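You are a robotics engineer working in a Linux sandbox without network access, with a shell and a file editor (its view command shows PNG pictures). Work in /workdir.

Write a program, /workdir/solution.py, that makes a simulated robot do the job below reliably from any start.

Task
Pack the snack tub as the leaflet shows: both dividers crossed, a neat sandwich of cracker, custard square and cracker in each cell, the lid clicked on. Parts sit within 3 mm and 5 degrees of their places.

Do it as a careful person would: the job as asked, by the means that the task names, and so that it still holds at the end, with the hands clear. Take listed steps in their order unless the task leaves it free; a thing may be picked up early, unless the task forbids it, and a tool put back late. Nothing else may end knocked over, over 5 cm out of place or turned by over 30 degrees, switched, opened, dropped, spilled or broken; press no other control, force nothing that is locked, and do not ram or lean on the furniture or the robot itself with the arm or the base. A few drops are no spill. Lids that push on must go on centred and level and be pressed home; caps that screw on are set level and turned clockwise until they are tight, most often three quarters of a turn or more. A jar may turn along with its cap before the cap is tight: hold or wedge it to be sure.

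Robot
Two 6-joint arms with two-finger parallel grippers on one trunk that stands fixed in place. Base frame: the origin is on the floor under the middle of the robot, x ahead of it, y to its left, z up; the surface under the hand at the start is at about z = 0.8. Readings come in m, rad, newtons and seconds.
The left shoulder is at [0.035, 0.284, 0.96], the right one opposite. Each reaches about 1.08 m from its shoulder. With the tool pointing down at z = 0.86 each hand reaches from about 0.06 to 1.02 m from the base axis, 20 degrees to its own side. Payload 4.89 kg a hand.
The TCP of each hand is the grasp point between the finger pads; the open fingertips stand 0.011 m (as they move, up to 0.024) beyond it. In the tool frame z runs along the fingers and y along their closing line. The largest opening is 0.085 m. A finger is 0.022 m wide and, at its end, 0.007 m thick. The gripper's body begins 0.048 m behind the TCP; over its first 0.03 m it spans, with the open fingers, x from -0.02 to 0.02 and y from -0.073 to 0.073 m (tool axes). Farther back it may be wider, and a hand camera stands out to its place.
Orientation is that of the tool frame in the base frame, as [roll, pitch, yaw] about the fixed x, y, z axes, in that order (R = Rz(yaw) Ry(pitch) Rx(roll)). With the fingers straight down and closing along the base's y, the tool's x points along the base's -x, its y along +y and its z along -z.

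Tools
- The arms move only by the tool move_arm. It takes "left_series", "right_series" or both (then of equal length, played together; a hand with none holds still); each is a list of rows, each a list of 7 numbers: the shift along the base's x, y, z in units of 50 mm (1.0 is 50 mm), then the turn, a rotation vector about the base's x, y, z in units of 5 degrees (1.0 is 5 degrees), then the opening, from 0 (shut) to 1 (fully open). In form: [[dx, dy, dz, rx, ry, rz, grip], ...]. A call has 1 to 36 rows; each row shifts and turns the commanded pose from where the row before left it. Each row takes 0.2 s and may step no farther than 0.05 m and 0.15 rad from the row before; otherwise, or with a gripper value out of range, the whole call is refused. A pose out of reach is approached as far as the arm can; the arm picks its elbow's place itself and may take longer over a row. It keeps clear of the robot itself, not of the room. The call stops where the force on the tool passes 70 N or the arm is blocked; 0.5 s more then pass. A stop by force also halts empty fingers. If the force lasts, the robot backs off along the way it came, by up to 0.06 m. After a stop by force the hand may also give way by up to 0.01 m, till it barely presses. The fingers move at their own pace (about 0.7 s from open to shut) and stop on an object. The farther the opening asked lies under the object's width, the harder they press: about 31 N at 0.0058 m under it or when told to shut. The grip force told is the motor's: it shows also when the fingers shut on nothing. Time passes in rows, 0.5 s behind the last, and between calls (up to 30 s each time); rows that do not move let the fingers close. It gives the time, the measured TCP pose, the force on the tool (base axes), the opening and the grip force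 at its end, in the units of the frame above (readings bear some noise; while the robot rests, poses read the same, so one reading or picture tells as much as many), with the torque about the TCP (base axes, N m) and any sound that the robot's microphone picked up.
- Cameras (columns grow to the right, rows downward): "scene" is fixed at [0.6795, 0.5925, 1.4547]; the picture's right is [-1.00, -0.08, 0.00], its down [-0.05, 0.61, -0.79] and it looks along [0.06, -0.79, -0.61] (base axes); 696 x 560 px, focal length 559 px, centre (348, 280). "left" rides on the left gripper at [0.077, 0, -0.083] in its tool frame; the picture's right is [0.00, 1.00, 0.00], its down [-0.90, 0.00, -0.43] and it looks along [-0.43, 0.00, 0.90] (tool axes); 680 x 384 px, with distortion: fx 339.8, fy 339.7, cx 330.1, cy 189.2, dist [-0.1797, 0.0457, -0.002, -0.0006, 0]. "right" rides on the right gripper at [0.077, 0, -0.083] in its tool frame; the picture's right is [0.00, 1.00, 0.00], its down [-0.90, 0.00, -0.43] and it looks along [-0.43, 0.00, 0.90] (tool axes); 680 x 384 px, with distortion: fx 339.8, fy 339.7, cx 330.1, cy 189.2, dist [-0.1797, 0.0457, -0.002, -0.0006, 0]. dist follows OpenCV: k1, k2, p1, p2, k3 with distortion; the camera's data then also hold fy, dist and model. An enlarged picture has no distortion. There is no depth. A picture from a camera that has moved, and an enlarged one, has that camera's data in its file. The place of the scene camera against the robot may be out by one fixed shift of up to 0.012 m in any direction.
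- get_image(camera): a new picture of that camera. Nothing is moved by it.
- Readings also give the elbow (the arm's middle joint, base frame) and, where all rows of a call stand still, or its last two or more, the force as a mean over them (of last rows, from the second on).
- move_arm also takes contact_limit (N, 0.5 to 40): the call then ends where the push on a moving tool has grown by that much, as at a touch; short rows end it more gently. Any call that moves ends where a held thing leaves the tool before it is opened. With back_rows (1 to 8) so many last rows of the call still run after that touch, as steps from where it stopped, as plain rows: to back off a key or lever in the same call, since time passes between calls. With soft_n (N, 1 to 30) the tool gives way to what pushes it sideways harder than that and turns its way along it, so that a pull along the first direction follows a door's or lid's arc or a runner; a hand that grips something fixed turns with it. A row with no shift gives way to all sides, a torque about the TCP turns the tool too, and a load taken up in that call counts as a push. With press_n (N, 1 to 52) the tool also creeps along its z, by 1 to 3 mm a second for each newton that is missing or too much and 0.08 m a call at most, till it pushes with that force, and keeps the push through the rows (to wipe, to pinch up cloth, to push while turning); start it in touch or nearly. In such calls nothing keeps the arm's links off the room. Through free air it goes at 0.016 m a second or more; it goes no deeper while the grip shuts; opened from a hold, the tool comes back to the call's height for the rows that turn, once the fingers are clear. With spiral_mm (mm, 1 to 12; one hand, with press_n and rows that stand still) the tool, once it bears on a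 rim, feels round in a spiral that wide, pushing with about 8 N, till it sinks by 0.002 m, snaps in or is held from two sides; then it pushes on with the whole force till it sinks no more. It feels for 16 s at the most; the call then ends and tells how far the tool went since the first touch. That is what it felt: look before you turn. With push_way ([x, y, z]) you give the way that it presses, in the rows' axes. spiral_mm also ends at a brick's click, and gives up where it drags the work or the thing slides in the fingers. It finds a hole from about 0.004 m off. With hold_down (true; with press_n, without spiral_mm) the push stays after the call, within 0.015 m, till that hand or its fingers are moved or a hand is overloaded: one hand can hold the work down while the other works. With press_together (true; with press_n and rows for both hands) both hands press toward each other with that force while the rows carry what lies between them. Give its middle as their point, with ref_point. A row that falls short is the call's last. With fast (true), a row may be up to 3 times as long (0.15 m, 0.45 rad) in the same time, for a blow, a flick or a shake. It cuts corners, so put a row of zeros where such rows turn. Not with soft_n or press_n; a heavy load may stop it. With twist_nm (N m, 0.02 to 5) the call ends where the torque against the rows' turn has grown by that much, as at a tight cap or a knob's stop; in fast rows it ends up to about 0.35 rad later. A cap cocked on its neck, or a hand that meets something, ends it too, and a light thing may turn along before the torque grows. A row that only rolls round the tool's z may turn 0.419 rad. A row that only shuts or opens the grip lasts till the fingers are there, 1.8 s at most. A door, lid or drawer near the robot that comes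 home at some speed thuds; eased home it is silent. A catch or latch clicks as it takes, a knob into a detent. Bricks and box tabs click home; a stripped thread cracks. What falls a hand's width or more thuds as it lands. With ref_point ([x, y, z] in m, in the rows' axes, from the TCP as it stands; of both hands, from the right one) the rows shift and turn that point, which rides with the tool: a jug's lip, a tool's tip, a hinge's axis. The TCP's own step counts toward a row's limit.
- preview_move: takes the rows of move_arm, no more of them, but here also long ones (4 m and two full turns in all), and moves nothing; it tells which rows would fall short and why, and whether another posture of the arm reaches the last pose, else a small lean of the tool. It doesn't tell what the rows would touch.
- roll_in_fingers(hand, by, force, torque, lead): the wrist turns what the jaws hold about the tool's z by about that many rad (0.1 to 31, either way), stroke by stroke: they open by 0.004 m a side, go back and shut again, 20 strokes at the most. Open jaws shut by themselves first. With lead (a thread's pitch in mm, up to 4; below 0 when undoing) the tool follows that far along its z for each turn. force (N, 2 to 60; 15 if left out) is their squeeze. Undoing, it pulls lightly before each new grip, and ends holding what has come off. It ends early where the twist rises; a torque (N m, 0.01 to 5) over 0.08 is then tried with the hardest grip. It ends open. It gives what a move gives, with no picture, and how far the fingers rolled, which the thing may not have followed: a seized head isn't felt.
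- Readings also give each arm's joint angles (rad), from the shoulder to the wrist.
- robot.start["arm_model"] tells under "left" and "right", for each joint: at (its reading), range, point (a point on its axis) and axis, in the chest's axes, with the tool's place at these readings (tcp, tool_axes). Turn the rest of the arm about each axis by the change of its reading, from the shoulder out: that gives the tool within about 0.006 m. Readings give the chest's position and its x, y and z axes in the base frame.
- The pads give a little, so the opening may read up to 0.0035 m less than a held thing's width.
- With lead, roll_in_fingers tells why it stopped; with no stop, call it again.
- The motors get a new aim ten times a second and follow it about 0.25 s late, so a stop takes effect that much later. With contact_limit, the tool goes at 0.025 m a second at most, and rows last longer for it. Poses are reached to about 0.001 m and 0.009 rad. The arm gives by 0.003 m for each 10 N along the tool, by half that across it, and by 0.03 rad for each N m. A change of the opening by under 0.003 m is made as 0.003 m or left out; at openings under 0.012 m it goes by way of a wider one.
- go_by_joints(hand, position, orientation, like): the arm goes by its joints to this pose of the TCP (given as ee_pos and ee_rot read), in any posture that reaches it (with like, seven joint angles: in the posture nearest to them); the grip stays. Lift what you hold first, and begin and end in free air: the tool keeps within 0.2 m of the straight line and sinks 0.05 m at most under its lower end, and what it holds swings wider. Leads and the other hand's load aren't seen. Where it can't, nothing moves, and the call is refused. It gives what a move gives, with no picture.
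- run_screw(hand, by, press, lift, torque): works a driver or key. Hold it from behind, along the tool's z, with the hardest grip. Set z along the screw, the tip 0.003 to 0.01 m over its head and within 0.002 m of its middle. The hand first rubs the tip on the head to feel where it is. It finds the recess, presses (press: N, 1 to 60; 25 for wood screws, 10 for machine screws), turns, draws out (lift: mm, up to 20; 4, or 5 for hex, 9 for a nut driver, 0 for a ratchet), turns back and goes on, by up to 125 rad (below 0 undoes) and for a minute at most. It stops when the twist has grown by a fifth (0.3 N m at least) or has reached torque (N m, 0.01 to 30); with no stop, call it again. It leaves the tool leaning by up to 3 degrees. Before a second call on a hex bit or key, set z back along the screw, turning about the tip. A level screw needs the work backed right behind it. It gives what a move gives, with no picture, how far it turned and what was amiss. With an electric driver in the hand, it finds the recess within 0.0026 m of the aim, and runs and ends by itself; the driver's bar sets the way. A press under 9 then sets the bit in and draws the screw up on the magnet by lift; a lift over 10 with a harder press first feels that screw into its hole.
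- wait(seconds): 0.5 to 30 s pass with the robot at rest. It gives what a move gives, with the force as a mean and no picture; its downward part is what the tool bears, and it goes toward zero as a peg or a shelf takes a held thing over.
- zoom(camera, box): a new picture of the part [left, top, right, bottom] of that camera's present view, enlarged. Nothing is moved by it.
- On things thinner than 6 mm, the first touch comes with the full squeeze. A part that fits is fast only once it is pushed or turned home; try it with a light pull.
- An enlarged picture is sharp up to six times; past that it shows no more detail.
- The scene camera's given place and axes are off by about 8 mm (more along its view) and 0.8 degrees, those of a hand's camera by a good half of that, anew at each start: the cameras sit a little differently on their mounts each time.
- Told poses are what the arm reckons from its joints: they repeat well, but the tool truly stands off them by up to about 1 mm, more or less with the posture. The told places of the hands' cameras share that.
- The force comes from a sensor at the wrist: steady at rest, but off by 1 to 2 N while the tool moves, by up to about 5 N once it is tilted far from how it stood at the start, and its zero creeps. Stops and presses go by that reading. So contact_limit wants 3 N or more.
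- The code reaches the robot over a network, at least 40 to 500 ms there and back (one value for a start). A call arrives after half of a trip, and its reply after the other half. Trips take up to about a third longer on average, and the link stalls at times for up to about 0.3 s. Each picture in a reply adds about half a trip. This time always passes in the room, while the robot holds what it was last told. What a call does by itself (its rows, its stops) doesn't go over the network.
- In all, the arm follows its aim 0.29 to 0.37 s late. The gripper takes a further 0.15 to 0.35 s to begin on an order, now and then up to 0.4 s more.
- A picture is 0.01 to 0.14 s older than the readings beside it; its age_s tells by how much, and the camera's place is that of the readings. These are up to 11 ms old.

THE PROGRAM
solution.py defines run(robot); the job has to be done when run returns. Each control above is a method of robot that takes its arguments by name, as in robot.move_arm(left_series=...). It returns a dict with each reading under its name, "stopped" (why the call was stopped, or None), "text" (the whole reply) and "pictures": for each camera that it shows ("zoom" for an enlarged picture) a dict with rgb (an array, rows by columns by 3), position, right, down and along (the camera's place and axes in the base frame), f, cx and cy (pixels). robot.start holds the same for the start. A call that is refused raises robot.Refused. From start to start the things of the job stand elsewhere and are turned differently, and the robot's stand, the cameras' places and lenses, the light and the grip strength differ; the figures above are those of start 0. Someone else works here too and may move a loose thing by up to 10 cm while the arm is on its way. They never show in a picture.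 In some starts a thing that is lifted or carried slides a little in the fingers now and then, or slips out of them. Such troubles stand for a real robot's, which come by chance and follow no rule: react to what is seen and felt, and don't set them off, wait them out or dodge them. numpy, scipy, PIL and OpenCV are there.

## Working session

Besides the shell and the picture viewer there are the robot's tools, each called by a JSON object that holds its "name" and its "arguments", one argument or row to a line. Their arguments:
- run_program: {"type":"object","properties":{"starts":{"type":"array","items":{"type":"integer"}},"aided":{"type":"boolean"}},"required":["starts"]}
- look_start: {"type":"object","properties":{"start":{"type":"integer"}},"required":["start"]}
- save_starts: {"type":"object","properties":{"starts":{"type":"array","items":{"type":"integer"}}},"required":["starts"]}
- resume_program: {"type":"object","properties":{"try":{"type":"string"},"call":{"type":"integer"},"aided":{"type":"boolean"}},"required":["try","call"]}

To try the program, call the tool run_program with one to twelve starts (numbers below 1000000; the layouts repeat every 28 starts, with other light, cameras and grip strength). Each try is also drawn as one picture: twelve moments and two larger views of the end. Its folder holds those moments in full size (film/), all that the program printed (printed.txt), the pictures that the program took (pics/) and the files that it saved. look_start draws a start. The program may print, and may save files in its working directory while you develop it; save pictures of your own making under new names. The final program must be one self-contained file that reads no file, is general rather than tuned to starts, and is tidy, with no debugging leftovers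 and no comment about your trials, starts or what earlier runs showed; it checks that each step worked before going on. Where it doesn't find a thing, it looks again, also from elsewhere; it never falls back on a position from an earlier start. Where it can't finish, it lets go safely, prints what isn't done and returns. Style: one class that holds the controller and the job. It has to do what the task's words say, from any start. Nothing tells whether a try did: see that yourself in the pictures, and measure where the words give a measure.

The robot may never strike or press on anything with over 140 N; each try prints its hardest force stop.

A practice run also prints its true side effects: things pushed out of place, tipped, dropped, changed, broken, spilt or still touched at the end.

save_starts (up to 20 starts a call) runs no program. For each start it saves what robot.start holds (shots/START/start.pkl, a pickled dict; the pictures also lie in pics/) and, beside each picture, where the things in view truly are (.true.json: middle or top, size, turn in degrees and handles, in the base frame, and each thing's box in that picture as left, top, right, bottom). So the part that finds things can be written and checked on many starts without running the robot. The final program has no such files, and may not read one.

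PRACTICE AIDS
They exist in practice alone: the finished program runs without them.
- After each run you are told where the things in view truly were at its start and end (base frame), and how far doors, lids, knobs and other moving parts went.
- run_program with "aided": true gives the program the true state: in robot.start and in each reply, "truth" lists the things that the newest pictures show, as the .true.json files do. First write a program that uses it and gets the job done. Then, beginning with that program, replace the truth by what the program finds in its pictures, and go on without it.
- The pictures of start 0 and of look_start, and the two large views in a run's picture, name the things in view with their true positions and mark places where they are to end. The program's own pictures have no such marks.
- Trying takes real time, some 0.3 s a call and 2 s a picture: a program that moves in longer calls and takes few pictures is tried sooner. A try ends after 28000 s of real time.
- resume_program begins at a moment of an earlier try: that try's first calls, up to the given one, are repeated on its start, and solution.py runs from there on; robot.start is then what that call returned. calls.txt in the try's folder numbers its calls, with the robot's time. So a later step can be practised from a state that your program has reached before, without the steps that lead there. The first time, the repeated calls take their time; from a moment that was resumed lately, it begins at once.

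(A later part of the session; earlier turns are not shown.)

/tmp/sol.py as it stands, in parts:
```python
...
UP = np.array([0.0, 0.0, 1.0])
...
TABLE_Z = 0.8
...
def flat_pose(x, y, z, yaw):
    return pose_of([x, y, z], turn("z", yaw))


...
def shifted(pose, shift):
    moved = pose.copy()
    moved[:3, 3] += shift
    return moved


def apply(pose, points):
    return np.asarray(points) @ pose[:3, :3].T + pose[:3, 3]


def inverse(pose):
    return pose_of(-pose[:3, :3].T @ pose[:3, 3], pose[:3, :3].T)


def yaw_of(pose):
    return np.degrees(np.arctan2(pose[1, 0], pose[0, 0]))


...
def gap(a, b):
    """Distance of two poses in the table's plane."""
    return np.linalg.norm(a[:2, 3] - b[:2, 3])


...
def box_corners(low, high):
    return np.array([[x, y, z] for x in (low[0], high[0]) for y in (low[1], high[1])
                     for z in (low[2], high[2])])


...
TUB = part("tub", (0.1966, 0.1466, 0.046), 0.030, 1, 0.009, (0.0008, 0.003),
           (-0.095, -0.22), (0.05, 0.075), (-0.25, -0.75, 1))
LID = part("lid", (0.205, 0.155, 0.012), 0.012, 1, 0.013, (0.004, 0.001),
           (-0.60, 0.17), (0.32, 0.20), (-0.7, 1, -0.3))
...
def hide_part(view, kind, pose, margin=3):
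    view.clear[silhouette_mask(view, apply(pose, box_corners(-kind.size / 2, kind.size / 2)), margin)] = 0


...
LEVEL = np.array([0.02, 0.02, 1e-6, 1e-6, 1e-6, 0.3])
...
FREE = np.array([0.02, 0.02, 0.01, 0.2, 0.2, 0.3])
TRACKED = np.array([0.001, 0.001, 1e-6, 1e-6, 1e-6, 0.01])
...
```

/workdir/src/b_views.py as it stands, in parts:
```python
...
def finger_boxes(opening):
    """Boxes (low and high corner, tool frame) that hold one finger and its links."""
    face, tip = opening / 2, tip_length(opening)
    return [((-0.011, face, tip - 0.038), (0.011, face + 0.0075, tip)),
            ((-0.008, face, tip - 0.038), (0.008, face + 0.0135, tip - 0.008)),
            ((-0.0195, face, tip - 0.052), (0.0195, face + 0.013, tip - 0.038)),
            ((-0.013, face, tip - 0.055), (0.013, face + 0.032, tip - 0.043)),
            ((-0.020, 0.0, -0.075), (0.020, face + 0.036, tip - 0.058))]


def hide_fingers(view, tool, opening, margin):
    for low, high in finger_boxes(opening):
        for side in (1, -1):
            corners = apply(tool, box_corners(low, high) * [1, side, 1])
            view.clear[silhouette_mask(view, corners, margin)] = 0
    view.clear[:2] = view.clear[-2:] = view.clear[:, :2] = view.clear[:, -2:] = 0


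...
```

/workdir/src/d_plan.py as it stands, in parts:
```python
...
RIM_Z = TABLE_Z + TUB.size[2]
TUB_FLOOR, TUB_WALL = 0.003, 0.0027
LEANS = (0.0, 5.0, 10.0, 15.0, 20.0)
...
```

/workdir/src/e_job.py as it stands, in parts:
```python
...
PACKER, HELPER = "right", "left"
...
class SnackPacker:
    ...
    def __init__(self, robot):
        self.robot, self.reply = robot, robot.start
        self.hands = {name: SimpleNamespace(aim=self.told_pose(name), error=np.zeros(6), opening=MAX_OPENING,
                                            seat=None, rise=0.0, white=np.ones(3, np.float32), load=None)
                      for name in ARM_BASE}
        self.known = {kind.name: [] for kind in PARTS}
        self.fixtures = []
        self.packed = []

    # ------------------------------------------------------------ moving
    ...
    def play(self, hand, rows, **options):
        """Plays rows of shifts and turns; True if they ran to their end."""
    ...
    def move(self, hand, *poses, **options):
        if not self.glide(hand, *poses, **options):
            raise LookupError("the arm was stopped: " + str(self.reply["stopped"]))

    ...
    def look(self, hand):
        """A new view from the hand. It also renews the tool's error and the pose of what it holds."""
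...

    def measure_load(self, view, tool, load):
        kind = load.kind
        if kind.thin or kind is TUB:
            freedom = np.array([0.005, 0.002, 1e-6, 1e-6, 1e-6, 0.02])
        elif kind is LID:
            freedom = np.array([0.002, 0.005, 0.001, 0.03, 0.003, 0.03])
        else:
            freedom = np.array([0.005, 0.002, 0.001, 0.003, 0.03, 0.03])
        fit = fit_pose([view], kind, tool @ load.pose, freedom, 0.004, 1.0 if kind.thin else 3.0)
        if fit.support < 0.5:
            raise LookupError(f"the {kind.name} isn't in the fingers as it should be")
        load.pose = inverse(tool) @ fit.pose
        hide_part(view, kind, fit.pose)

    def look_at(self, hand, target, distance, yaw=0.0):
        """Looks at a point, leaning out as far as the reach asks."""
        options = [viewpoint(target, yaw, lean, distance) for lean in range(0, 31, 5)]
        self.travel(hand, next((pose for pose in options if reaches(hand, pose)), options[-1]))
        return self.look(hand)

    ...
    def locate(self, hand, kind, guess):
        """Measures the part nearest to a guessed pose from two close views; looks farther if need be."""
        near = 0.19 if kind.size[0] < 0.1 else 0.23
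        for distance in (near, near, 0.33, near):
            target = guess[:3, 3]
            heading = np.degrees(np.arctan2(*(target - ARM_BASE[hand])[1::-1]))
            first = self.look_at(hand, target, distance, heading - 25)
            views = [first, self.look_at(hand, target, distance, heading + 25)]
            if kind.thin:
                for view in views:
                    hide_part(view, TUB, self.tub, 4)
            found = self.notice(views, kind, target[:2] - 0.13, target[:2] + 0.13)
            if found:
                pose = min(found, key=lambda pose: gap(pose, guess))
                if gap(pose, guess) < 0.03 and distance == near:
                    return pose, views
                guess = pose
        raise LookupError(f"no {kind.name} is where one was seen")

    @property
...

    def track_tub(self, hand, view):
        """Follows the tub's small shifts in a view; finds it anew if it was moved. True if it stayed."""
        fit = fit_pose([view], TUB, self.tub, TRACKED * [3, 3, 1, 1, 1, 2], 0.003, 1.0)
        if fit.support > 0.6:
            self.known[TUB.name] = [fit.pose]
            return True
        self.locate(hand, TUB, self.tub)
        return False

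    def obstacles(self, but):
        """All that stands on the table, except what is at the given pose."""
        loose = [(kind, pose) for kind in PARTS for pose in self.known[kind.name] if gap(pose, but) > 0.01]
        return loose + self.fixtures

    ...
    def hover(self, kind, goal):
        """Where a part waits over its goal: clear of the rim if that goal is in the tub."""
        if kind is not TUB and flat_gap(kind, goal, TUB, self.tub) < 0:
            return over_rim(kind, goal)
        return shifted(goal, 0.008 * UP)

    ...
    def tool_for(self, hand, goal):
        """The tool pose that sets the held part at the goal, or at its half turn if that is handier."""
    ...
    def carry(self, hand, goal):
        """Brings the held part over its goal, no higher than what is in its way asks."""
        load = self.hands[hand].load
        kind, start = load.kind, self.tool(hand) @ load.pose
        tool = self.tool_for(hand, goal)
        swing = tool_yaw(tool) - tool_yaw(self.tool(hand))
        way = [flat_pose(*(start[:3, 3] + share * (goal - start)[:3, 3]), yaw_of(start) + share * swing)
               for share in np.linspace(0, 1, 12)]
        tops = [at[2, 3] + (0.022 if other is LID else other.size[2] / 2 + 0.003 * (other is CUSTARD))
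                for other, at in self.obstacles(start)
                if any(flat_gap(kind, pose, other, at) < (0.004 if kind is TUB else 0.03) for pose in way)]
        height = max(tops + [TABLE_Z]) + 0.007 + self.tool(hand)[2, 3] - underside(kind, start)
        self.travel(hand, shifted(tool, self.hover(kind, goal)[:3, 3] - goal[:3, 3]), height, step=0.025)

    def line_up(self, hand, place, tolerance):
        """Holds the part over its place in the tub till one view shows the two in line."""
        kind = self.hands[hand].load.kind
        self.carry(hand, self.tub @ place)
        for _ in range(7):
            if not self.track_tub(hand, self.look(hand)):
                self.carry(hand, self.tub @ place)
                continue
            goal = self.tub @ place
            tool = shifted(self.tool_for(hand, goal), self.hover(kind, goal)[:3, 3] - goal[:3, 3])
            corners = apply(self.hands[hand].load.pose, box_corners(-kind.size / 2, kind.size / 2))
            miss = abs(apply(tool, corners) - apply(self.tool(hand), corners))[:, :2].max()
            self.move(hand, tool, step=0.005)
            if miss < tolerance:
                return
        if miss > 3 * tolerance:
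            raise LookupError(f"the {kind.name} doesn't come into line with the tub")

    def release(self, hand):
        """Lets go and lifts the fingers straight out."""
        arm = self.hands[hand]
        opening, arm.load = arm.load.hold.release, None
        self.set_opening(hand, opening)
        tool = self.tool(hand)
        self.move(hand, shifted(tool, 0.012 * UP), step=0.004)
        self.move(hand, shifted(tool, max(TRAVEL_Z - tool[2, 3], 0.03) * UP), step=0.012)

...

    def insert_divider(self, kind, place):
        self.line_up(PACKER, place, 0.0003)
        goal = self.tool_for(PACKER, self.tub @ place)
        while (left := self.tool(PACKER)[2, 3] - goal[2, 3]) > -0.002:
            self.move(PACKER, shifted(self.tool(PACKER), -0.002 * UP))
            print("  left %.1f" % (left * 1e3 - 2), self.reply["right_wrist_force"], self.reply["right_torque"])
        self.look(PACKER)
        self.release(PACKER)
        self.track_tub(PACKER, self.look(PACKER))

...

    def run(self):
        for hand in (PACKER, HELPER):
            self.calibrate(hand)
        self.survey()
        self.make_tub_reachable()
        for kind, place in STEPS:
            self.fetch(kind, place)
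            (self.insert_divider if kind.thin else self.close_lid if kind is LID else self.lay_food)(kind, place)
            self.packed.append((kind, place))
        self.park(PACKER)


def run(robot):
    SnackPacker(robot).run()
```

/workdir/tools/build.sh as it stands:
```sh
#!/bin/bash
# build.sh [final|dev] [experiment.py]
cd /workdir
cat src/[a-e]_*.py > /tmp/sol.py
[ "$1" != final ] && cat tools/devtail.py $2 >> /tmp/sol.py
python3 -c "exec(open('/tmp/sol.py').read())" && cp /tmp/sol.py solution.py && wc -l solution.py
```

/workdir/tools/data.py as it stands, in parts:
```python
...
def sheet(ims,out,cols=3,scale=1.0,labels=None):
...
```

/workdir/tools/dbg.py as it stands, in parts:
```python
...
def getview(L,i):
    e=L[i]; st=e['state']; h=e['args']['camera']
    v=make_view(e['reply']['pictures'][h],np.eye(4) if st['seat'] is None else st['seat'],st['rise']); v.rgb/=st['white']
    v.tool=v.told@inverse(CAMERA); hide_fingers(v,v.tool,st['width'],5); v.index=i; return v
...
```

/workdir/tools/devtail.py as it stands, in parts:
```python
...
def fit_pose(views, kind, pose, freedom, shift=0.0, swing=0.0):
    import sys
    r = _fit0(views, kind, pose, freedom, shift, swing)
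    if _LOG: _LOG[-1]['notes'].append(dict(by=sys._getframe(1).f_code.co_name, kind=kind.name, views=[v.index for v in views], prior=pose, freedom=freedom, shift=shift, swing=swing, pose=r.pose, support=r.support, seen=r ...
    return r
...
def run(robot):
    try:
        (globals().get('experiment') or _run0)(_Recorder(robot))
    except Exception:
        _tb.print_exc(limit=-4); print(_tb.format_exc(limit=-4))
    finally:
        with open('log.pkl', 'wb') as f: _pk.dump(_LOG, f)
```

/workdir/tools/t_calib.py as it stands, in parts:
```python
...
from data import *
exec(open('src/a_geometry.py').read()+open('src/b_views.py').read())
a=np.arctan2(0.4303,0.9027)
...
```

View /workdir/view/a.png

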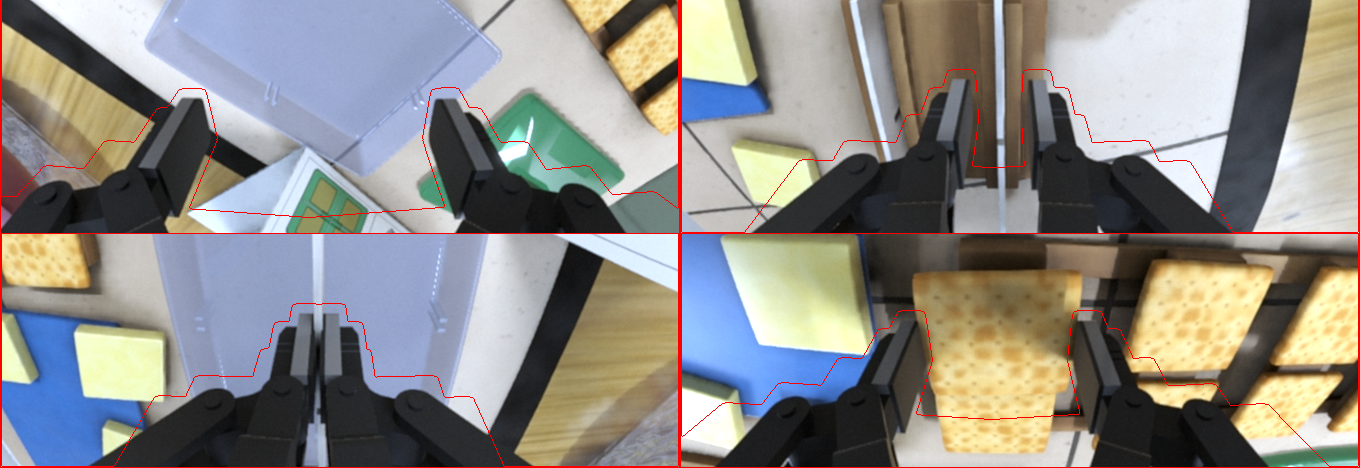

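```bash
cd /workdir && python3 - <<'EOF'
s=open('src/b_views.py').read()
a=s.index("            ((-0.0195, face, tip - 0.052)"); b=s.index("def hide_fingers")
s=s[:a]+'''            ((-0.0195, face, tip - 0.080), (0.0195, face + 0.013, tip - 0.040)),
            ((-0.010, face, tip - 0.085), (0.010, face + 0.032, tip - 0.045))]


'''+s[b:]
s=s.replace("view.clear[:2] = view.clear[-2:] = view.clear[:, :2]","view.clear[:2] = view.clear[-14:] = view.clear[:, :2]")
open('src/b_views.py','w').write(s)

s=open('src/e_job.py').read()
a=s.index("    def measure_load"); b=s.index("    def look_at")
s=s[:a]+'''    def measure_load(self, view, tool, load):
        kind = load.kind
        if kind.thin or kind is TUB:
            freedom, shift = np.array([1e-6, 0.002, 1e-6, 1e-6, 1e-6, 0.02]), 0.0
        elif kind is LID:
            freedom, shift = np.array([0.002, 0.005, 0.001, 0.03, 0.003, 0.03]), 0.0
        else:
            freedom, shift = np.array([0.005, 0.002, 0.001, 0.003, 0.03, 0.03]), 0.0
        fit = fit_pose([view], kind, tool @ load.pose, freedom, shift)
        if fit.support < 0.5:
            raise LookupError(f"the {kind.name} isn't in the fingers as it should be")
        load.pose = inverse(tool) @ fit.pose
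        hide_part(view, kind, fit.pose)

'''+s[b:]
s=s.replace('''                if gap(pose, guess) < 0.03 and distance == near:
                    return pose, views
''','''                if gap(pose, guess) < 0.03 and distance == near:
                    if kind is TUB:
                        self.tub_views = views
                    return pose, views
''')
s=s.replace("        self.packed = []\n","        self.tub_views = []\n        self.packed = []\n",1)
a=s.index("    def track_tub"); b=s.index("    def obstacles")
s=s[:a]+'''    def track_tub(self, hand, view):
        """Checks the tub in a view and finds it anew if it was moved. True if it stayed."""
        fit = fit_pose([view], TUB, self.tub, TRACKED)
        if fit.support > 0.6 and gap(fit.pose, self.tub) < 0.001:
            self.known[TUB.name] = [fit_pose(self.tub_views + [view], TUB, self.tub, LEVEL).pose]
            return True
        self.locate(hand, TUB, self.tub)
        return False

'''+s[b:]
a=s.index("    def line_up"); b=s.index("    def release")
s=s[:a]+'''    def line_up(self, hand, place, tolerance, rise=None):
        """Holds the part over its place in the tub till a view shows the two in line."""
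        load = self.hands[hand].load
        corners = box_corners(-load.kind.size / 2, load.kind.size / 2)
        for attempt in range(8):
            view = self.look(hand)
            if rise is None and not self.track_tub(hand, view):
                self.carry(hand, self.tub @ place)
                continue
            goal = self.tub @ place
            above = (self.hover(load.kind, goal) - goal)[2, 3] if rise is None else rise
            tool = shifted(self.tool_for(hand, goal), above * UP)
            miss = abs(apply(tool @ load.pose, corners) - apply(self.tool(hand) @ load.pose, corners))[:, :2].max()
            if miss < tolerance * (1 + attempt / 4):
                return
            self.move(hand, tool, step=0.005)
        raise LookupError(f"the {load.kind.name} doesn't come into line with the tub")

    def push(self, hand):
        """The upward force on the tool and the torque about it, as a mean at rest."""
        return np.array([self.reply[hand + "_wrist_force"][2], *self.reply[hand + "_torque"]])

    def sink(self, hand, depth, force, step=0.001):
        """Feels its way down step by step; gives the push that it met, or None after the full depth."""
        still = [np.zeros(6)] * 4
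        self.play(hand, still)
        free = self.push(hand)
        count = max(int(np.ceil(depth / step)), 1)
        for _ in range(count):
            arrived = self.play(hand, [np.array([0, 0, -depth / count, 0, 0, 0])] + still)
            if not arrived or (self.push(hand) - free)[0] > force:
                return self.push(hand) - free
        return None

'''+s[b:]
a=s.index("    def insert_divider"); b=s.index("    def run(self)")
s=s[:a]+'''    def height_over(self, hand, place):
        return (self.tool(hand) @ self.hands[hand].load.pose - self.tub @ place)[2, 3]

    def insert_divider(self, kind, place):
        self.carry(PACKER, self.tub @ place)
        self.line_up(PACKER, place, 0.0004)
        push = self.sink(PACKER, self.height_over(PACKER, place) - 0.024, 1.2)
        print(kind.name, "rim", push, self.height_over(PACKER, place))
        if push is not None:
            self.look(PACKER)
            raise RuntimeError("rim")
        self.line_up(PACKER, place, 0.0005, 0.024)
        push = self.sink(PACKER, 0.028, 1.5)
        print(kind.name, "ribs", push, self.height_over(PACKER, place))
        self.look(PACKER)
        if self.height_over(PACKER, place) > 0.003:
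            raise RuntimeError("ribs")
        self.release(PACKER)
        _, views = self.locate(PACKER, TUB, self.tub)
        fit = fit_pose(views, kind, self.tub @ place, FREE * [1, 1, 1, 1e-5, 1, 1])
        print("  in tub", (inverse(self.tub @ place) @ fit.pose)[:3, 3].round(4), fit.support)

    def lay_food(self, kind, place):
        self.carry(PACKER, self.tub @ place)
        self.line_up(PACKER, place, 0.0007)
        self.move(PACKER, shifted(self.tool(PACKER), (0.008 - self.height_over(PACKER, place)) * UP), step=0.004, contact_limit=5)
        self.look(PACKER)
        goal = self.tool_for(PACKER, self.tub @ place)
        self.move(PACKER, shifted(goal, 0.0005 * UP), step=0.002, contact_limit=4)
        before = self.tub
        self.release(PACKER)
        _, views = self.locate(PACKER, TUB, self.tub)
        fit = fit_pose(views, kind, self.tub @ place, FREE)
        off = inverse(self.tub @ place) @ fit.pose
        print(kind.name, place[:2, 3], "off", (off[:3, 3] * 1e3).round(1), round(yaw_of(off), 1), round(fit.support, 2),
              "tub moved", ((inverse(before) @ self.tub)[:2, 3] * 1e3).round(1))

    def close_lid(self, kind, place):
        self.carry(PACKER, self.tub @ place)
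        self.line_up(PACKER, place, 0.0005)
        while (left := self.height_over(PACKER, place)) > -0.015 and self.reply["right_wrist_force"][2] < 35:
            self.move(PACKER, shifted(self.tool(PACKER), -0.002 * UP))
            print("  left %.1f" % (left * 1e3 - 2), self.reply["right_wrist_force"][2], self.reply["right_ee_pos"][2],
                  [line for line in self.reply["text"].splitlines() if "sound" in line or "click" in line])
        self.look(PACKER)
        self.release(PACKER)
        self.look(PACKER)

'''+s[b:]
open('src/e_job.py','w').write(s)
EOF
sed -i 's/_tb.print_exc(limit=-4); print(_tb.format_exc(limit=-4))/print(*[l for l in _tb.format_exc().splitlines() if l.startswith("  File") or not l.startswith(" ")][-5:], sep="\\n")/' tools/devtail.py; tools/build.sh dev
```

```text
1185 solution.py
```

{"name": "run_program", "arguments": {
  "starts": [0],
  "aided": true
}}

```text
start 0: the program ran to its end; ended at 296 s after 161 calls; force stops 0; side effects: cs short is still touched; picture: runs/010_start0/film.png
truly, at the start (base frame, m): snack tub middle [0.894, -0.205, 0.823], turned 91.0 degrees; long divider middle [0.891, -0.437, 0.823], turned -104.0 degrees; short divider middle [0.836, -0.424, 0.823], turned -104.0 degrees; plain cracker middle [0.662, 0.111, 0.817], turned -90.0 degrees; plain cracker middle [0.732, 0.109, 0.817], turned -90.0 degrees; custard square middle [0.649, -0.247, 0.813], turned -93.0 degrees; plain cracker middle [0.66, 0.021, 0.817], turned -92.0 degrees; plain cracker middle [0.73, 0.019, 0.817], turned -93.0 degrees; custard square middle [0.74, -0.354, 0.813], turned -19.0 degrees; plain cracker middle [0.658, -0.069, 0.817], turned -92.0 degrees; plain cracker middle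 [0.728, -0.071, 0.817], turned -93.0 degrees; custard square middle [0.718, -0.471, 0.805], turned 70.0 degrees; plain cracker middle [0.657, -0.159, 0.817], turned -89.0 degrees; plain cracker middle [0.727, -0.161, 0.817], turned -90.0 degrees; custard square middle [0.759, -0.254, 0.813], turned 168.0 degrees; snack tub lid middle [0.898, 0.083, 0.814], turned -87.0 degrees
truly, at the end (base frame, m): snack tub middle [0.895, -0.204, 0.823], turned 91.0 degrees; long divider middle [0.895, -0.204, 0.819], turned -89.0 degrees; short divider middle [0.895, -0.204, 0.858], turned 2.0 degrees; plain cracker middle [0.662, 0.111, 0.817], turned -90.0 degrees; plain cracker middle [0.732, 0.109, 0.817], turned -90.0 degrees; custard square middle [0.649, -0.247, 0.813], turned -93.0 degrees; plain cracker middle [0.66, 0.021, 0.817], turned -92.0 degrees; plain cracker middle [0.73, 0.019, 0.817], turned -93.0 degrees; custard square middle [0.74, -0.354, 0.813], turned -19.0 degrees; plain cracker middle [0.658, -0.069, 0.817], turned -92.0 degrees; plain cracker middle [0.728, -0.071, 0.817], turned -93.0 degrees; custard square middle [0.718, -0.471, 0.805], turned 70.0 degrees; plain cracker middle [0.657, -0.159, 0.817], turned -89.0 degrees; plain cracker middle [0.727, -0.161, 0.817], turned -90.0 degrees; custard square middle [0.759, -0.254, 0.813], turned 168.0 degrees; snack tub lid middle [0.898, 0.083, 0.814], turned -87.0 degrees
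long divider rim None 0.024000000000001243
long divider ribs [ 2.3  -0.11  0.    0.01] -0.00028511195526337296
  in tub [ 0.0001 -0.0003  0.0014] 1.0
short divider rim [ 1.8   0.09 -0.03  0.01] 0.04288605052869443
  File "solution.py", line 1181, in run
  File "solution.py", line 1141, in run
  File "solution.py", line 1135, in run
  File "solution.py", line 1090, in insert_divider
RuntimeError: rim
```

```bash
cd /workdir && python3 tools/dbg.py 010_start0 fits 66 170 | cut -c1-120 | grep -v "^[0-9]* IMG look_at" | sed 's/divider//; s/ seen [0-9.]*//' | paste -s -d' ' | sed 's/ \([0-9]* IMG\)/\n\1/g; s/  */ /g'; python3 tools/dbg.py 010_start0 list 152 162 | cut -c1-140
```

```text
68 IMG pick/_look measure_load long sup 1.00 [ 0.8913 -0.4376 0.8367] -104.00 err [ 0.3 -0.6 -0.3] y0 t0/0
70 IMG line_up/_look measure_load long sup 1.00 [ 0.8953 -0.2049 0.866 ] -89.06 err [ 0.3 -0.9 0. ] y-0 t0/0 track_tub tub sup 1.00 [ 0.895 -0.2052 0.823 ] 91.10 err [ 1. -0.2 0. ] y0 t0/0 track_tub tub sup 0.92 [ 0.895 -0.2053 0.823 ] 91.07 err [ 1. -0.3 0. ] y0 t0/0
72 IMG line_up/_look measure_load long sup 1.00 [ 0.8944 -0.2059 0.866 ] -89.12 err [ 0.4 -0.9 -0. ] y-0 t0/0 track_tub tub sup 0.99 [ 0.8951 -0.2053 0.823 ] 91.10 err [ 1.1 -0.3 0. ] y0 t0/0 track_tub tub sup 0.92 [ 0.8951 -0.2053 0.823 ] 91.07 err [ 1.1 -0.3 0. ] y0 t0/0
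74 IMG line_up/_look measure_load long sup 1.00 [ 0.8959 -0.2049 0.8664] -88.53 err [ 0.9 -0.9 -0.6] y-1 t0/0 track_tub tub sup 1.00 [ 0.8952 -0.205 0.823 ] 91.10 err [ 1.2 -0. 0. ] y0 t0/0 track_tub tub sup 0.94 [ 0.8952 -0.2053 0.823 ] 91.04 err [ 1.2 -0.3 0. ] y0 t0/0
76 IMG line_up/_look measure_load long sup 1.00 [ 0.8953 -0.2059 0.8657] -89.01 err [ 0.3 -0.9 -0.3] y-0 t0/0 track_tub tub sup 0.97 [ 0.895 -0.2052 0.823 ] 91.11 err [ 1. -0.2 0. ] y0 t0/0 track_tub tub sup 0.91 [ 0.895 -0.2053 0.823 ] 91.09 err [ 1. -0.3 0. ] y0 t0/0
102 IMG line_up/_look measure_load long sup 1.00 [ 0.8953 -0.2053 0.8417] -88.97 err [ 0.3 -1.3 -0.3] y0 t0/0
128 IMG insert_/_look measure_load long sup 0.95 [ 0.8953 -0.2058 0.8187] -88.92 err [ 0.3 -0.8 -0.3] y0 t0/0 detect tub sup 0.85 [ 0.8949 -0.2054 0.823 ] 91.08 err [ 0.9 -0.4 0. ] y0 t0/0 insert_ long divider sup 1.00 [ 0.8951 -0.2054 0.8194] 91.07 err [ 0.1 -0.4 0.4] y0 t0/0 detect short sup 1.00 [ 0.8367 -0.4239 0.823 ] 76.21 err [0.7 0.1 0. ] y0 t0/0
141 IMG pick/_look pick short sup 1.00 [ 0.8369 -0.4243 0.823 ] -103.62 err [ 0.9 -0.3 0. ] y0 t0/0 pick short sup 0.98 [ 0.8367 -0.424 0.823 ] -103.80 err [ 0.7 -0. -0. ] y0 t0/0
143 IMG pick/_look pick short sup 1.00 [ 0.8369 -0.4242 0.823 ] -103.78 err [ 0.9 -0.2 -0. ] y0 t0/0 pick short sup 0.99 [ 0.8368 -0.4241 0.823 ] -103.80 err [ 0.8 -0.1 -0. ] y0 t0/0
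148 IMG pick/_look measure_load short sup 0.94 [ 0.8367 -0.4231 0.8365] -103.95 err [ 0.7 0.9 -0.5] y0 t0/0
150 IMG line_up/_look measure_load short sup 0.88 [ 0.896 -0.2065 0.8663] 0.80 err [ 0. -0.5 3.3] y-0 t0/5 track_tub tub sup 0.98 [ 0.8949 -0.2046 0.823 ] 91.21 err [-0.1 -0.6 0. ] y0 t0/0 track_tub tub sup 0.89 [ 0.8949 -0.2052 0.823 ] 91.07 err [-0.1 -1.2 0. ] y0 t0/0
152 IMG line_up/_look measure_load short sup 0.88 [ 0.8954 -0.2058 0.8659] 1.07 err [ 0.4 -0.8 2.9] y-1 t0/5 track_tub tub sup 0.98 [ 0.8953 -0.2045 0.823 ] 91.21 err [ 0.3 -0.5 0. ] y0 t0/0 track_tub tub sup 0.87 [ 0.8951 -0.2052 0.823 ] 90.99 err [ 0.1 -1.2 0. ] y-0 t0/0
154 IMG line_up/_look measure_load short sup 0.82 [ 0.895 -0.2049 0.8659] 0.86 err [-0. -0.9 2.9] y-1 t0/5 track_tub tub sup 0.98 [ 0.895 -0.2046 0.823 ] 91.22 err [ 0. -0.6 0. ] y0 t0/0 track_tub tub sup 0.90 [ 0.8949 -0.2051 0.823 ] 91.08 err [-0.1 -1.1 0. ] y0 t0/0
161 IMG insert_/_look measure_load short sup 0.82 [ 0.895 -0.2049 0.8609] 0.78 err [-0. -0.9 2.9] y-1 t0/5
152 IMG line_up/_look
      measure_load short divider sup 0.88 seen 0.21 [ 0.8954 -0.2058  0.8659] 1.07 err [ 0.4 -0.8  2.9] y-1 t0/5
      track_tub tub sup 0.98 seen 0.76 [ 0.8953 -0.2045  0.823 ] 91.21 err [ 0.3 -0.5  0. ] y0 t0/0
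      track_tub tub sup 0.87 seen 0.81 [ 0.8951 -0.2052  0.823 ] 90.99 err [ 0.1 -1.2  0. ] y-0 t0/0
153 insert_divider/line_up/move 2 [ 0.8742 -0.2054  0.8902] F [0.5, 0.0, -1.4] w 2.9 25.5N 
154 IMG line_up/_look
      measure_load short divider sup 0.82 seen 0.21 [ 0.895  -0.2049  0.8659] 0.86 err [-0.  -0.9  2.9] y-1 t0/5
      track_tub tub sup 0.98 seen 0.76 [ 0.895  -0.2046  0.823 ] 91.22 err [ 0.  -0.6  0. ] y0 t0/0
      track_tub tub sup 0.90 seen 0.81 [ 0.8949 -0.2051  0.823 ] 91.08 err [-0.1 -1.1  0. ] y0 t0/0
155 run/insert_divider/sink 4 [ 0.8743 -0.2055  0.8902] F [0.5, 0.2, -1.4] w 2.9 26.6N 
156 run/insert_divider/sink 5 [ 0.8743 -0.2055  0.8891] F [0.1, -0.4, -1.2] w 2.9 25.9N 
157 run/insert_divider/sink 5 [ 0.8744 -0.2055  0.888 ] F [0.7, -0.3, -0.8] w 2.9 25.6N 
158 run/insert_divider/sink 5 [ 0.8744 -0.2053  0.8869] F [0.4, -0.6, -0.4] w 2.9 26.1N 
159 run/insert_divider/sink 5 [ 0.8744 -0.2053  0.8859] F [0.2, -0.3, -0.5] w 2.9 25.9N 
160 run/insert_divider/sink 5 [ 0.8744 -0.2054  0.8851] F [0.1, -0.4, 0.4] w 2.9 25.7N 
161 IMG insert_divider/_look
      measure_load short divider sup 0.82 seen 0.21 [ 0.895  -0.2049  0.8609] 0.78 err [-0.  -0.9  2.9] y-1 t0/5
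```

```bash
cd /workdir && python3 - <<'EOF'
import sys; sys.path.insert(0,'/workdir/tools')
from dbg import *
ims=[];lab=[]
for run,ids in (('010_start0',(68,70,102,148,150)),('008_start0',(126,128,109))):
    L=load(run)
    for i in ids:
        v=getview(L,i); ims.append(cv2.resize(v.rgb[40:384,280:355]*1.15,None,fx=2,fy=2,interpolation=cv2.INTER_CUBIC)); lab.append(run[:3]+' %d'%i)
sheet(ims,'a.png',8,1,lab)
L=load('010_start0'); print(L[149]['reply']['text'][-700:])
EOF
```

```text
34]
left_wrist_force: [0.1, 0.2, 0.3]
left_torque: [-0.01, -0.01, -0.01]
left_gripper_width: 0.0853
left_gripper_force: 0.1
left_joint angles: [-0.532, -0.25, 0.0, 1.951, 1.707, 1.573, -0.538]
left_elbow: [-0.027, 0.361, 1.372]
right_ee_pos: [0.8755, -0.207, 0.8902]
right_ee_rot: [-3.136, 0.0, -3.122]
right_wrist_force: [0.8, -0.2, -1.1]
right_torque: [0.04, 0.12, 0.01]
right_gripper_width: 0.0029
right_gripper_force: 25.8
right_joint angles: [0.098, 0.956, 0.0, 0.801, 1.758, 1.576, 0.077]
right_elbow: [0.405, -0.3789, 1.205]
right joints allow a turn about the tool's z of: [2.967, -3.142]
chest position: [-0.0001, 0.0001, 0.96]
chest axes: [[1.0, 0.0, 0.0], [0.0, 1.0, 0.0], [0.0, 0.0, 1.0]]
```

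View /workdir/view/a.png

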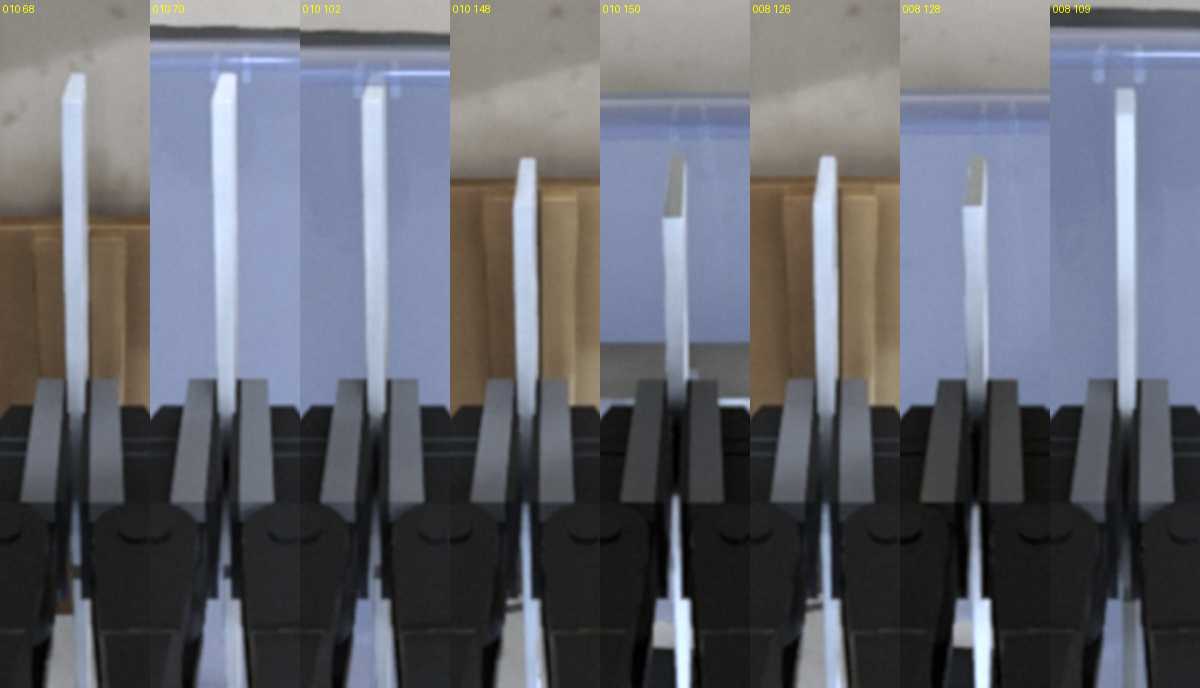

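```bash
cd /workdir && python3 - <<'EOF'
s=open('src/e_job.py').read()
a=s.index("    def insert_divider"); b=s.index("    def lay_food")
s=s[:a]+'''    def insert_divider(self, kind, place):
        self.carry(PACKER, self.tub @ place)
        along = [0.0, 0.0007, -0.0007, 0.0014, -0.0014, 0.0022, -0.0022]
        for x in along:
            self.line_up(PACKER, place @ flat_pose(x, 0, 0, 0), 0.0004)
            push = self.sink(PACKER, self.height_over(PACKER, place) - 0.024, 1.2)
            print(kind.name, "rim", x, push, round(self.height_over(PACKER, place), 4))
            if push is None:
                break
            self.move(PACKER, shifted(self.tool(PACKER), 0.006 * UP), step=0.003)
        else:
            raise RuntimeError("rim")
        for y in along:
            self.line_up(PACKER, place @ flat_pose(x, y, 0, 0), 0.0005, 0.024)
            push = self.sink(PACKER, 0.028, 1.5)
            print(kind.name, "ribs", y, push, round(self.height_over(PACKER, place), 4))
            if self.height_over(PACKER, place) < 0.003:
                break
            self.move(PACKER, shifted(self.tool(PACKER), (0.024 - self.height_over(PACKER, place)) * UP), step=0.003)
        else:
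            raise RuntimeError("ribs")
        self.release(PACKER)
        _, views = self.locate(PACKER, TUB, self.tub)
        fit = fit_pose(views, kind, self.tub @ place, FREE * [1, 1, 1, 1e-5, 1, 1])
        print("  in tub", (inverse(self.tub @ place) @ fit.pose)[:3, 3].round(4), fit.support)

'''+s[b:]
s=s.replace("height = max(tops + [TABLE_Z]) + 0.007 + self.tool","height = max(tops + [TABLE_Z]) + (0.006 if kind is TUB else 0.02 if kind.thin else 0.012) + self.tool")
open('src/e_job.py','w').write(s)
s=open('src/d_plan.py').read()
s=s.replace("TUB_FLOOR, TUB_WALL = 0.003, 0.0027","TUB_FLOOR, TUB_WALL = 0.0036, 0.003")
open('src/d_plan.py','w').write(s)
EOF
tools/build.sh dev
```

```text
1192 solution.py
```

{"name": "run_program", "arguments": {
  "starts": [1],
  "aided": true
}}

```text
start 1: the program ran to its end; ended at 459 s after 287 calls; force stops 0; side effects: cs short is still touched; picture: runs/011_start1/film.png
truly, at the start (base frame, m): snack tub middle [0.826, -0.005, 0.823], turned -91.0 degrees; long divider middle [0.862, -0.26, 0.823], turned -76.0 degrees; short divider middle [0.808, -0.273, 0.823], turned -76.0 degrees; plain cracker middle [0.601, 0.276, 0.817], turned -91.0 degrees; plain cracker middle [0.671, 0.273, 0.817], turned -91.0 degrees; custard square middle [0.665, -0.358, 0.805], turned -91.0 degrees; plain cracker middle [0.597, 0.186, 0.817], turned -93.0 degrees; plain cracker middle [0.667, 0.183, 0.817], turned -95.0 degrees; custard square middle [0.704, -0.236, 0.813], turned -90.0 degrees; plain cracker middle [0.594, 0.096, 0.817], turned -93.0 degrees; plain cracker middle [0.664, 0.093, 0.817], turned -95.0 degrees; custard square middle [0.573, -0.104, 0.813], turned -38.0 degrees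; plain cracker middle [0.59, 0.006, 0.817], turned -90.0 degrees; plain cracker middle [0.66, 0.003, 0.817], turned -92.0 degrees; custard square middle [0.625, -0.218, 0.813], turned -79.0 degrees; snack tub lid middle [0.801, 0.238, 0.814], turned -94.0 degrees
truly, at the end (base frame, m): snack tub middle [0.801, -0.019, 0.823], turned -91.0 degrees; long divider middle [0.8, -0.019, 0.819], turned -91.0 degrees; short divider middle [0.801, -0.018, 0.842], turned -1.0 degrees; plain cracker middle [0.601, 0.276, 0.817], turned -91.0 degrees; plain cracker middle [0.671, 0.273, 0.817], turned -91.0 degrees; custard square middle [0.665, -0.358, 0.805], turned -91.0 degrees; plain cracker middle [0.597, 0.186, 0.817], turned -93.0 degrees; plain cracker middle [0.667, 0.183, 0.817], turned -95.0 degrees; custard square middle [0.704, -0.236, 0.813], turned -90.0 degrees; plain cracker middle [0.594, 0.096, 0.817], turned -93.0 degrees; plain cracker middle [0.664, 0.093, 0.817], turned -95.0 degrees; custard square middle [0.573, -0.104, 0.813], turned -38.0 degrees; plain cracker middle [0.59, 0.006, 0.817], turned -90.0 degrees; plain cracker middle [0.66, 0.003, 0.817], turned -92.0 degrees; custard square middle [0.625, -0.218, 0.813], turned -79.0 degrees; snack tub lid middle [0.801, 0.238, 0.814], turned -94.0 degrees
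long divider rim 0.0 None 0.024
long divider ribs 0.0 [ 2.7  -0.16  0.    0.06] -0.001
  in tub [-0.0002  0.0003 -0.001 ] 1.0
short divider rim 0.0 None 0.024
short divider ribs 0.0 [ 2.3   0.04 -0.08  0.  ] 0.0145
short divider ribs 0.0007 [ 2.2  -0.06 -0.07  0.  ] 0.0214
short divider ribs -0.0007 [ 2.3   0.11 -0.05  0.02] 0.0142
short divider ribs 0.0014 [2.6 0.  0.  0. ] 0.0217
short divider ribs -0.0014 [ 1.6  -0.03  0.02  0.03] 0.0144
short divider ribs 0.0022 [ 1.8   0.01 -0.17  0.01] 0.0214
short divider ribs -0.0022 [ 2.1  -0.1  -0.17 -0.02] 0.0214
  File "solution.py", line 1188, in run
  File "solution.py", line 1148, in run
  File "solution.py", line 1142, in run
  File "solution.py", line 1103, in insert_divider
RuntimeError: ribs
```

```bash
cd /workdir && cat >> tools/dbg.py <<'EOF'
EOF
python3 - <<'EOF'
import sys; sys.path.insert(0,'/workdir/tools')
from dbg import *
L=load('011_start1')
ids=[i for i,e in enumerate(L) if e['call']=='get_image' and i>70]
for i in ids[:34]:
    e=L[i]; st=e['state']; s=''
    for n in e['notes']:
        if n['kind']!='cracker': s+=' | %s %s %s %.2f'%(n['by'][:6],n['kind'][:5],(n['pose'][:2,3]*1e3).round(1),yaw_of(n['pose']))
    T={t['name'][:5]:t['centre'] for t in e['reply']['truth']}
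    if s: print(i,s, 'T',T.get('short') if i>150 else T.get('long '))
print(L[ids[-1]]['state']['load'], L[ids[-1]]['state']['seat'][:3,3],L[ids[-1]]['state']['rise'])
ims=[]
for i in (ids[-1],[i for i in ids if 'locate' in L[i]['stack']][-3]):
    v=getview(L,i); ims.append(cv2.resize(v.rgb[40:340,190:490]*1.15,None,fx=2.2,fy=2.2,interpolation=cv2.INTER_CUBIC))
sheet(ims,'a.png',2,1)
EOF
```

```text
74  | detect tub [800.3 -19.5] 89.21 T [0.862, -0.26, 0.823]
78  | detect long  [ 861.4 -259.6] 103.83 | detect long  [ 801.2 -248.1] 103.85 T [0.862, -0.26, 0.823]
80  | pick long  [ 861.3 -257.9] -76.19 | pick long  [ 861.5 -259.6] -76.20 T [0.862, -0.26, 0.823]
82  | pick long  [ 861.6 -259.6] -76.13 | pick long  [ 861.5 -259.6] -76.20 T [0.862, -0.26, 0.823]
87  | measur long  [ 861.1 -259.6] -75.88 T [0.862, -0.26, 0.837]
89  | measur long  [800.6 -19.1] -90.66 | track_ tub [799.7 -20.2] 89.26 | track_ tub [800.3 -19.6] 89.15 T [0.801, -0.019, 0.866]
91  | measur long  [800.5 -19.9] -90.64 | track_ tub [799.7 -20.1] 89.21 | track_ tub [800.3 -19.6] 89.17 T [0.801, -0.02, 0.866]
93  | measur long  [800.3 -19.9] -91.08 | track_ tub [799.7 -20.2] 89.27 | track_ tub [800.3 -19.6] 89.14 T [0.801, -0.02, 0.866]
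119  | measur long  [800.6 -20.2] -91.07 T [0.801, -0.02, 0.842]
121  | measur long  [800.4 -18.7] -91.05 T [0.801, -0.019, 0.843]
123  | measur long  [800.  -19.6] -90.55 T [0.8, -0.02, 0.843]
125  | measur long  [800.5 -19.9] -91.07 T [0.801, -0.02, 0.843]
158  | detect tub [800.5 -19.4] 89.15 | insert long  [800.2 -19.6] 89.10 T [0.807, -0.273, 0.823]
162  | detect short [ 806.7 -273.3] 104.02 T [0.807, -0.273, 0.823]
164  | pick short [ 806.9 -272.6] -76.02 | pick short [ 806.9 -273.2] -76.03 T [0.807, -0.273, 0.823]
166  | pick short [ 806.7 -272. ] -75.95 | pick short [ 806.9 -273.2] -76.03 T [0.807, -0.273, 0.823]
171  | measur short [ 807.5 -273.2] -75.90 T [0.808, -0.273, 0.837]
173  | measur short [800.8 -19.7] -0.99 | track_ tub [800.5 -19.3] 89.25 | track_ tub [800.5 -19.4] 89.16 T [0.801, -0.02, 0.866]
175  | measur short [800.5 -19.3] -0.50 | track_ tub [800.2 -20. ] 89.18 | track_ tub [800.3 -19.4] 89.24 T [0.801, -0.02, 0.866]
200  | measur short [800.7 -19.1] -0.43 T [0.801, -0.02, 0.843]
202  | measur short [799.5 -19.6] -0.93 T [0.8, -0.02, 0.842]
204  | measur short [800.6 -19.5] -0.93 T [0.801, -0.02, 0.842]
216  | measur short [800.1 -19.5] -0.93 T [0.801, -0.02, 0.842]
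218  | measur short [801.  -19.9] -0.45 T [0.802, -0.02, 0.842]
220  | measur short [800.1 -20.2] -0.93 T [0.801, -0.021, 0.843]
226  | measur short [799.9 -20.1] -0.91 T [0.801, -0.021, 0.842]
228  | measur short [800.5 -19.2] -0.91 T [0.801, -0.02, 0.843]
230  | measur short [800.5 -19.3] -0.43 T [0.801, -0.02, 0.843]
232  | measur short [800.1 -17.8] -0.97 T [0.801, -0.018, 0.842]
234  | measur short [800.3 -19.1] -0.90 T [0.801, -0.02, 0.843]
('short divider', array([[-1.    ,  0.0026, -0.    , -0.02  ],
       [ 0.0026,  1.    , -0.    ,  0.0002],
       [ 0.    , -0.    , -1.    ,  0.0254],
       [ 0.    ,  0.    ,  0.    ,  1.    ]]), array([[-1.    ,  0.    ,  0.    , -0.02  ],
       [ 0.    ,  1.    ,  0.    ,  0.    ],
       [ 0.    ,  0.    , -1.    ,  0.0254],
       [ 0.    ,  0.    ,  0.    ,  1.    ]])) [ 0.001  -0.0008  0.0037] 0.0006318456468293876
```

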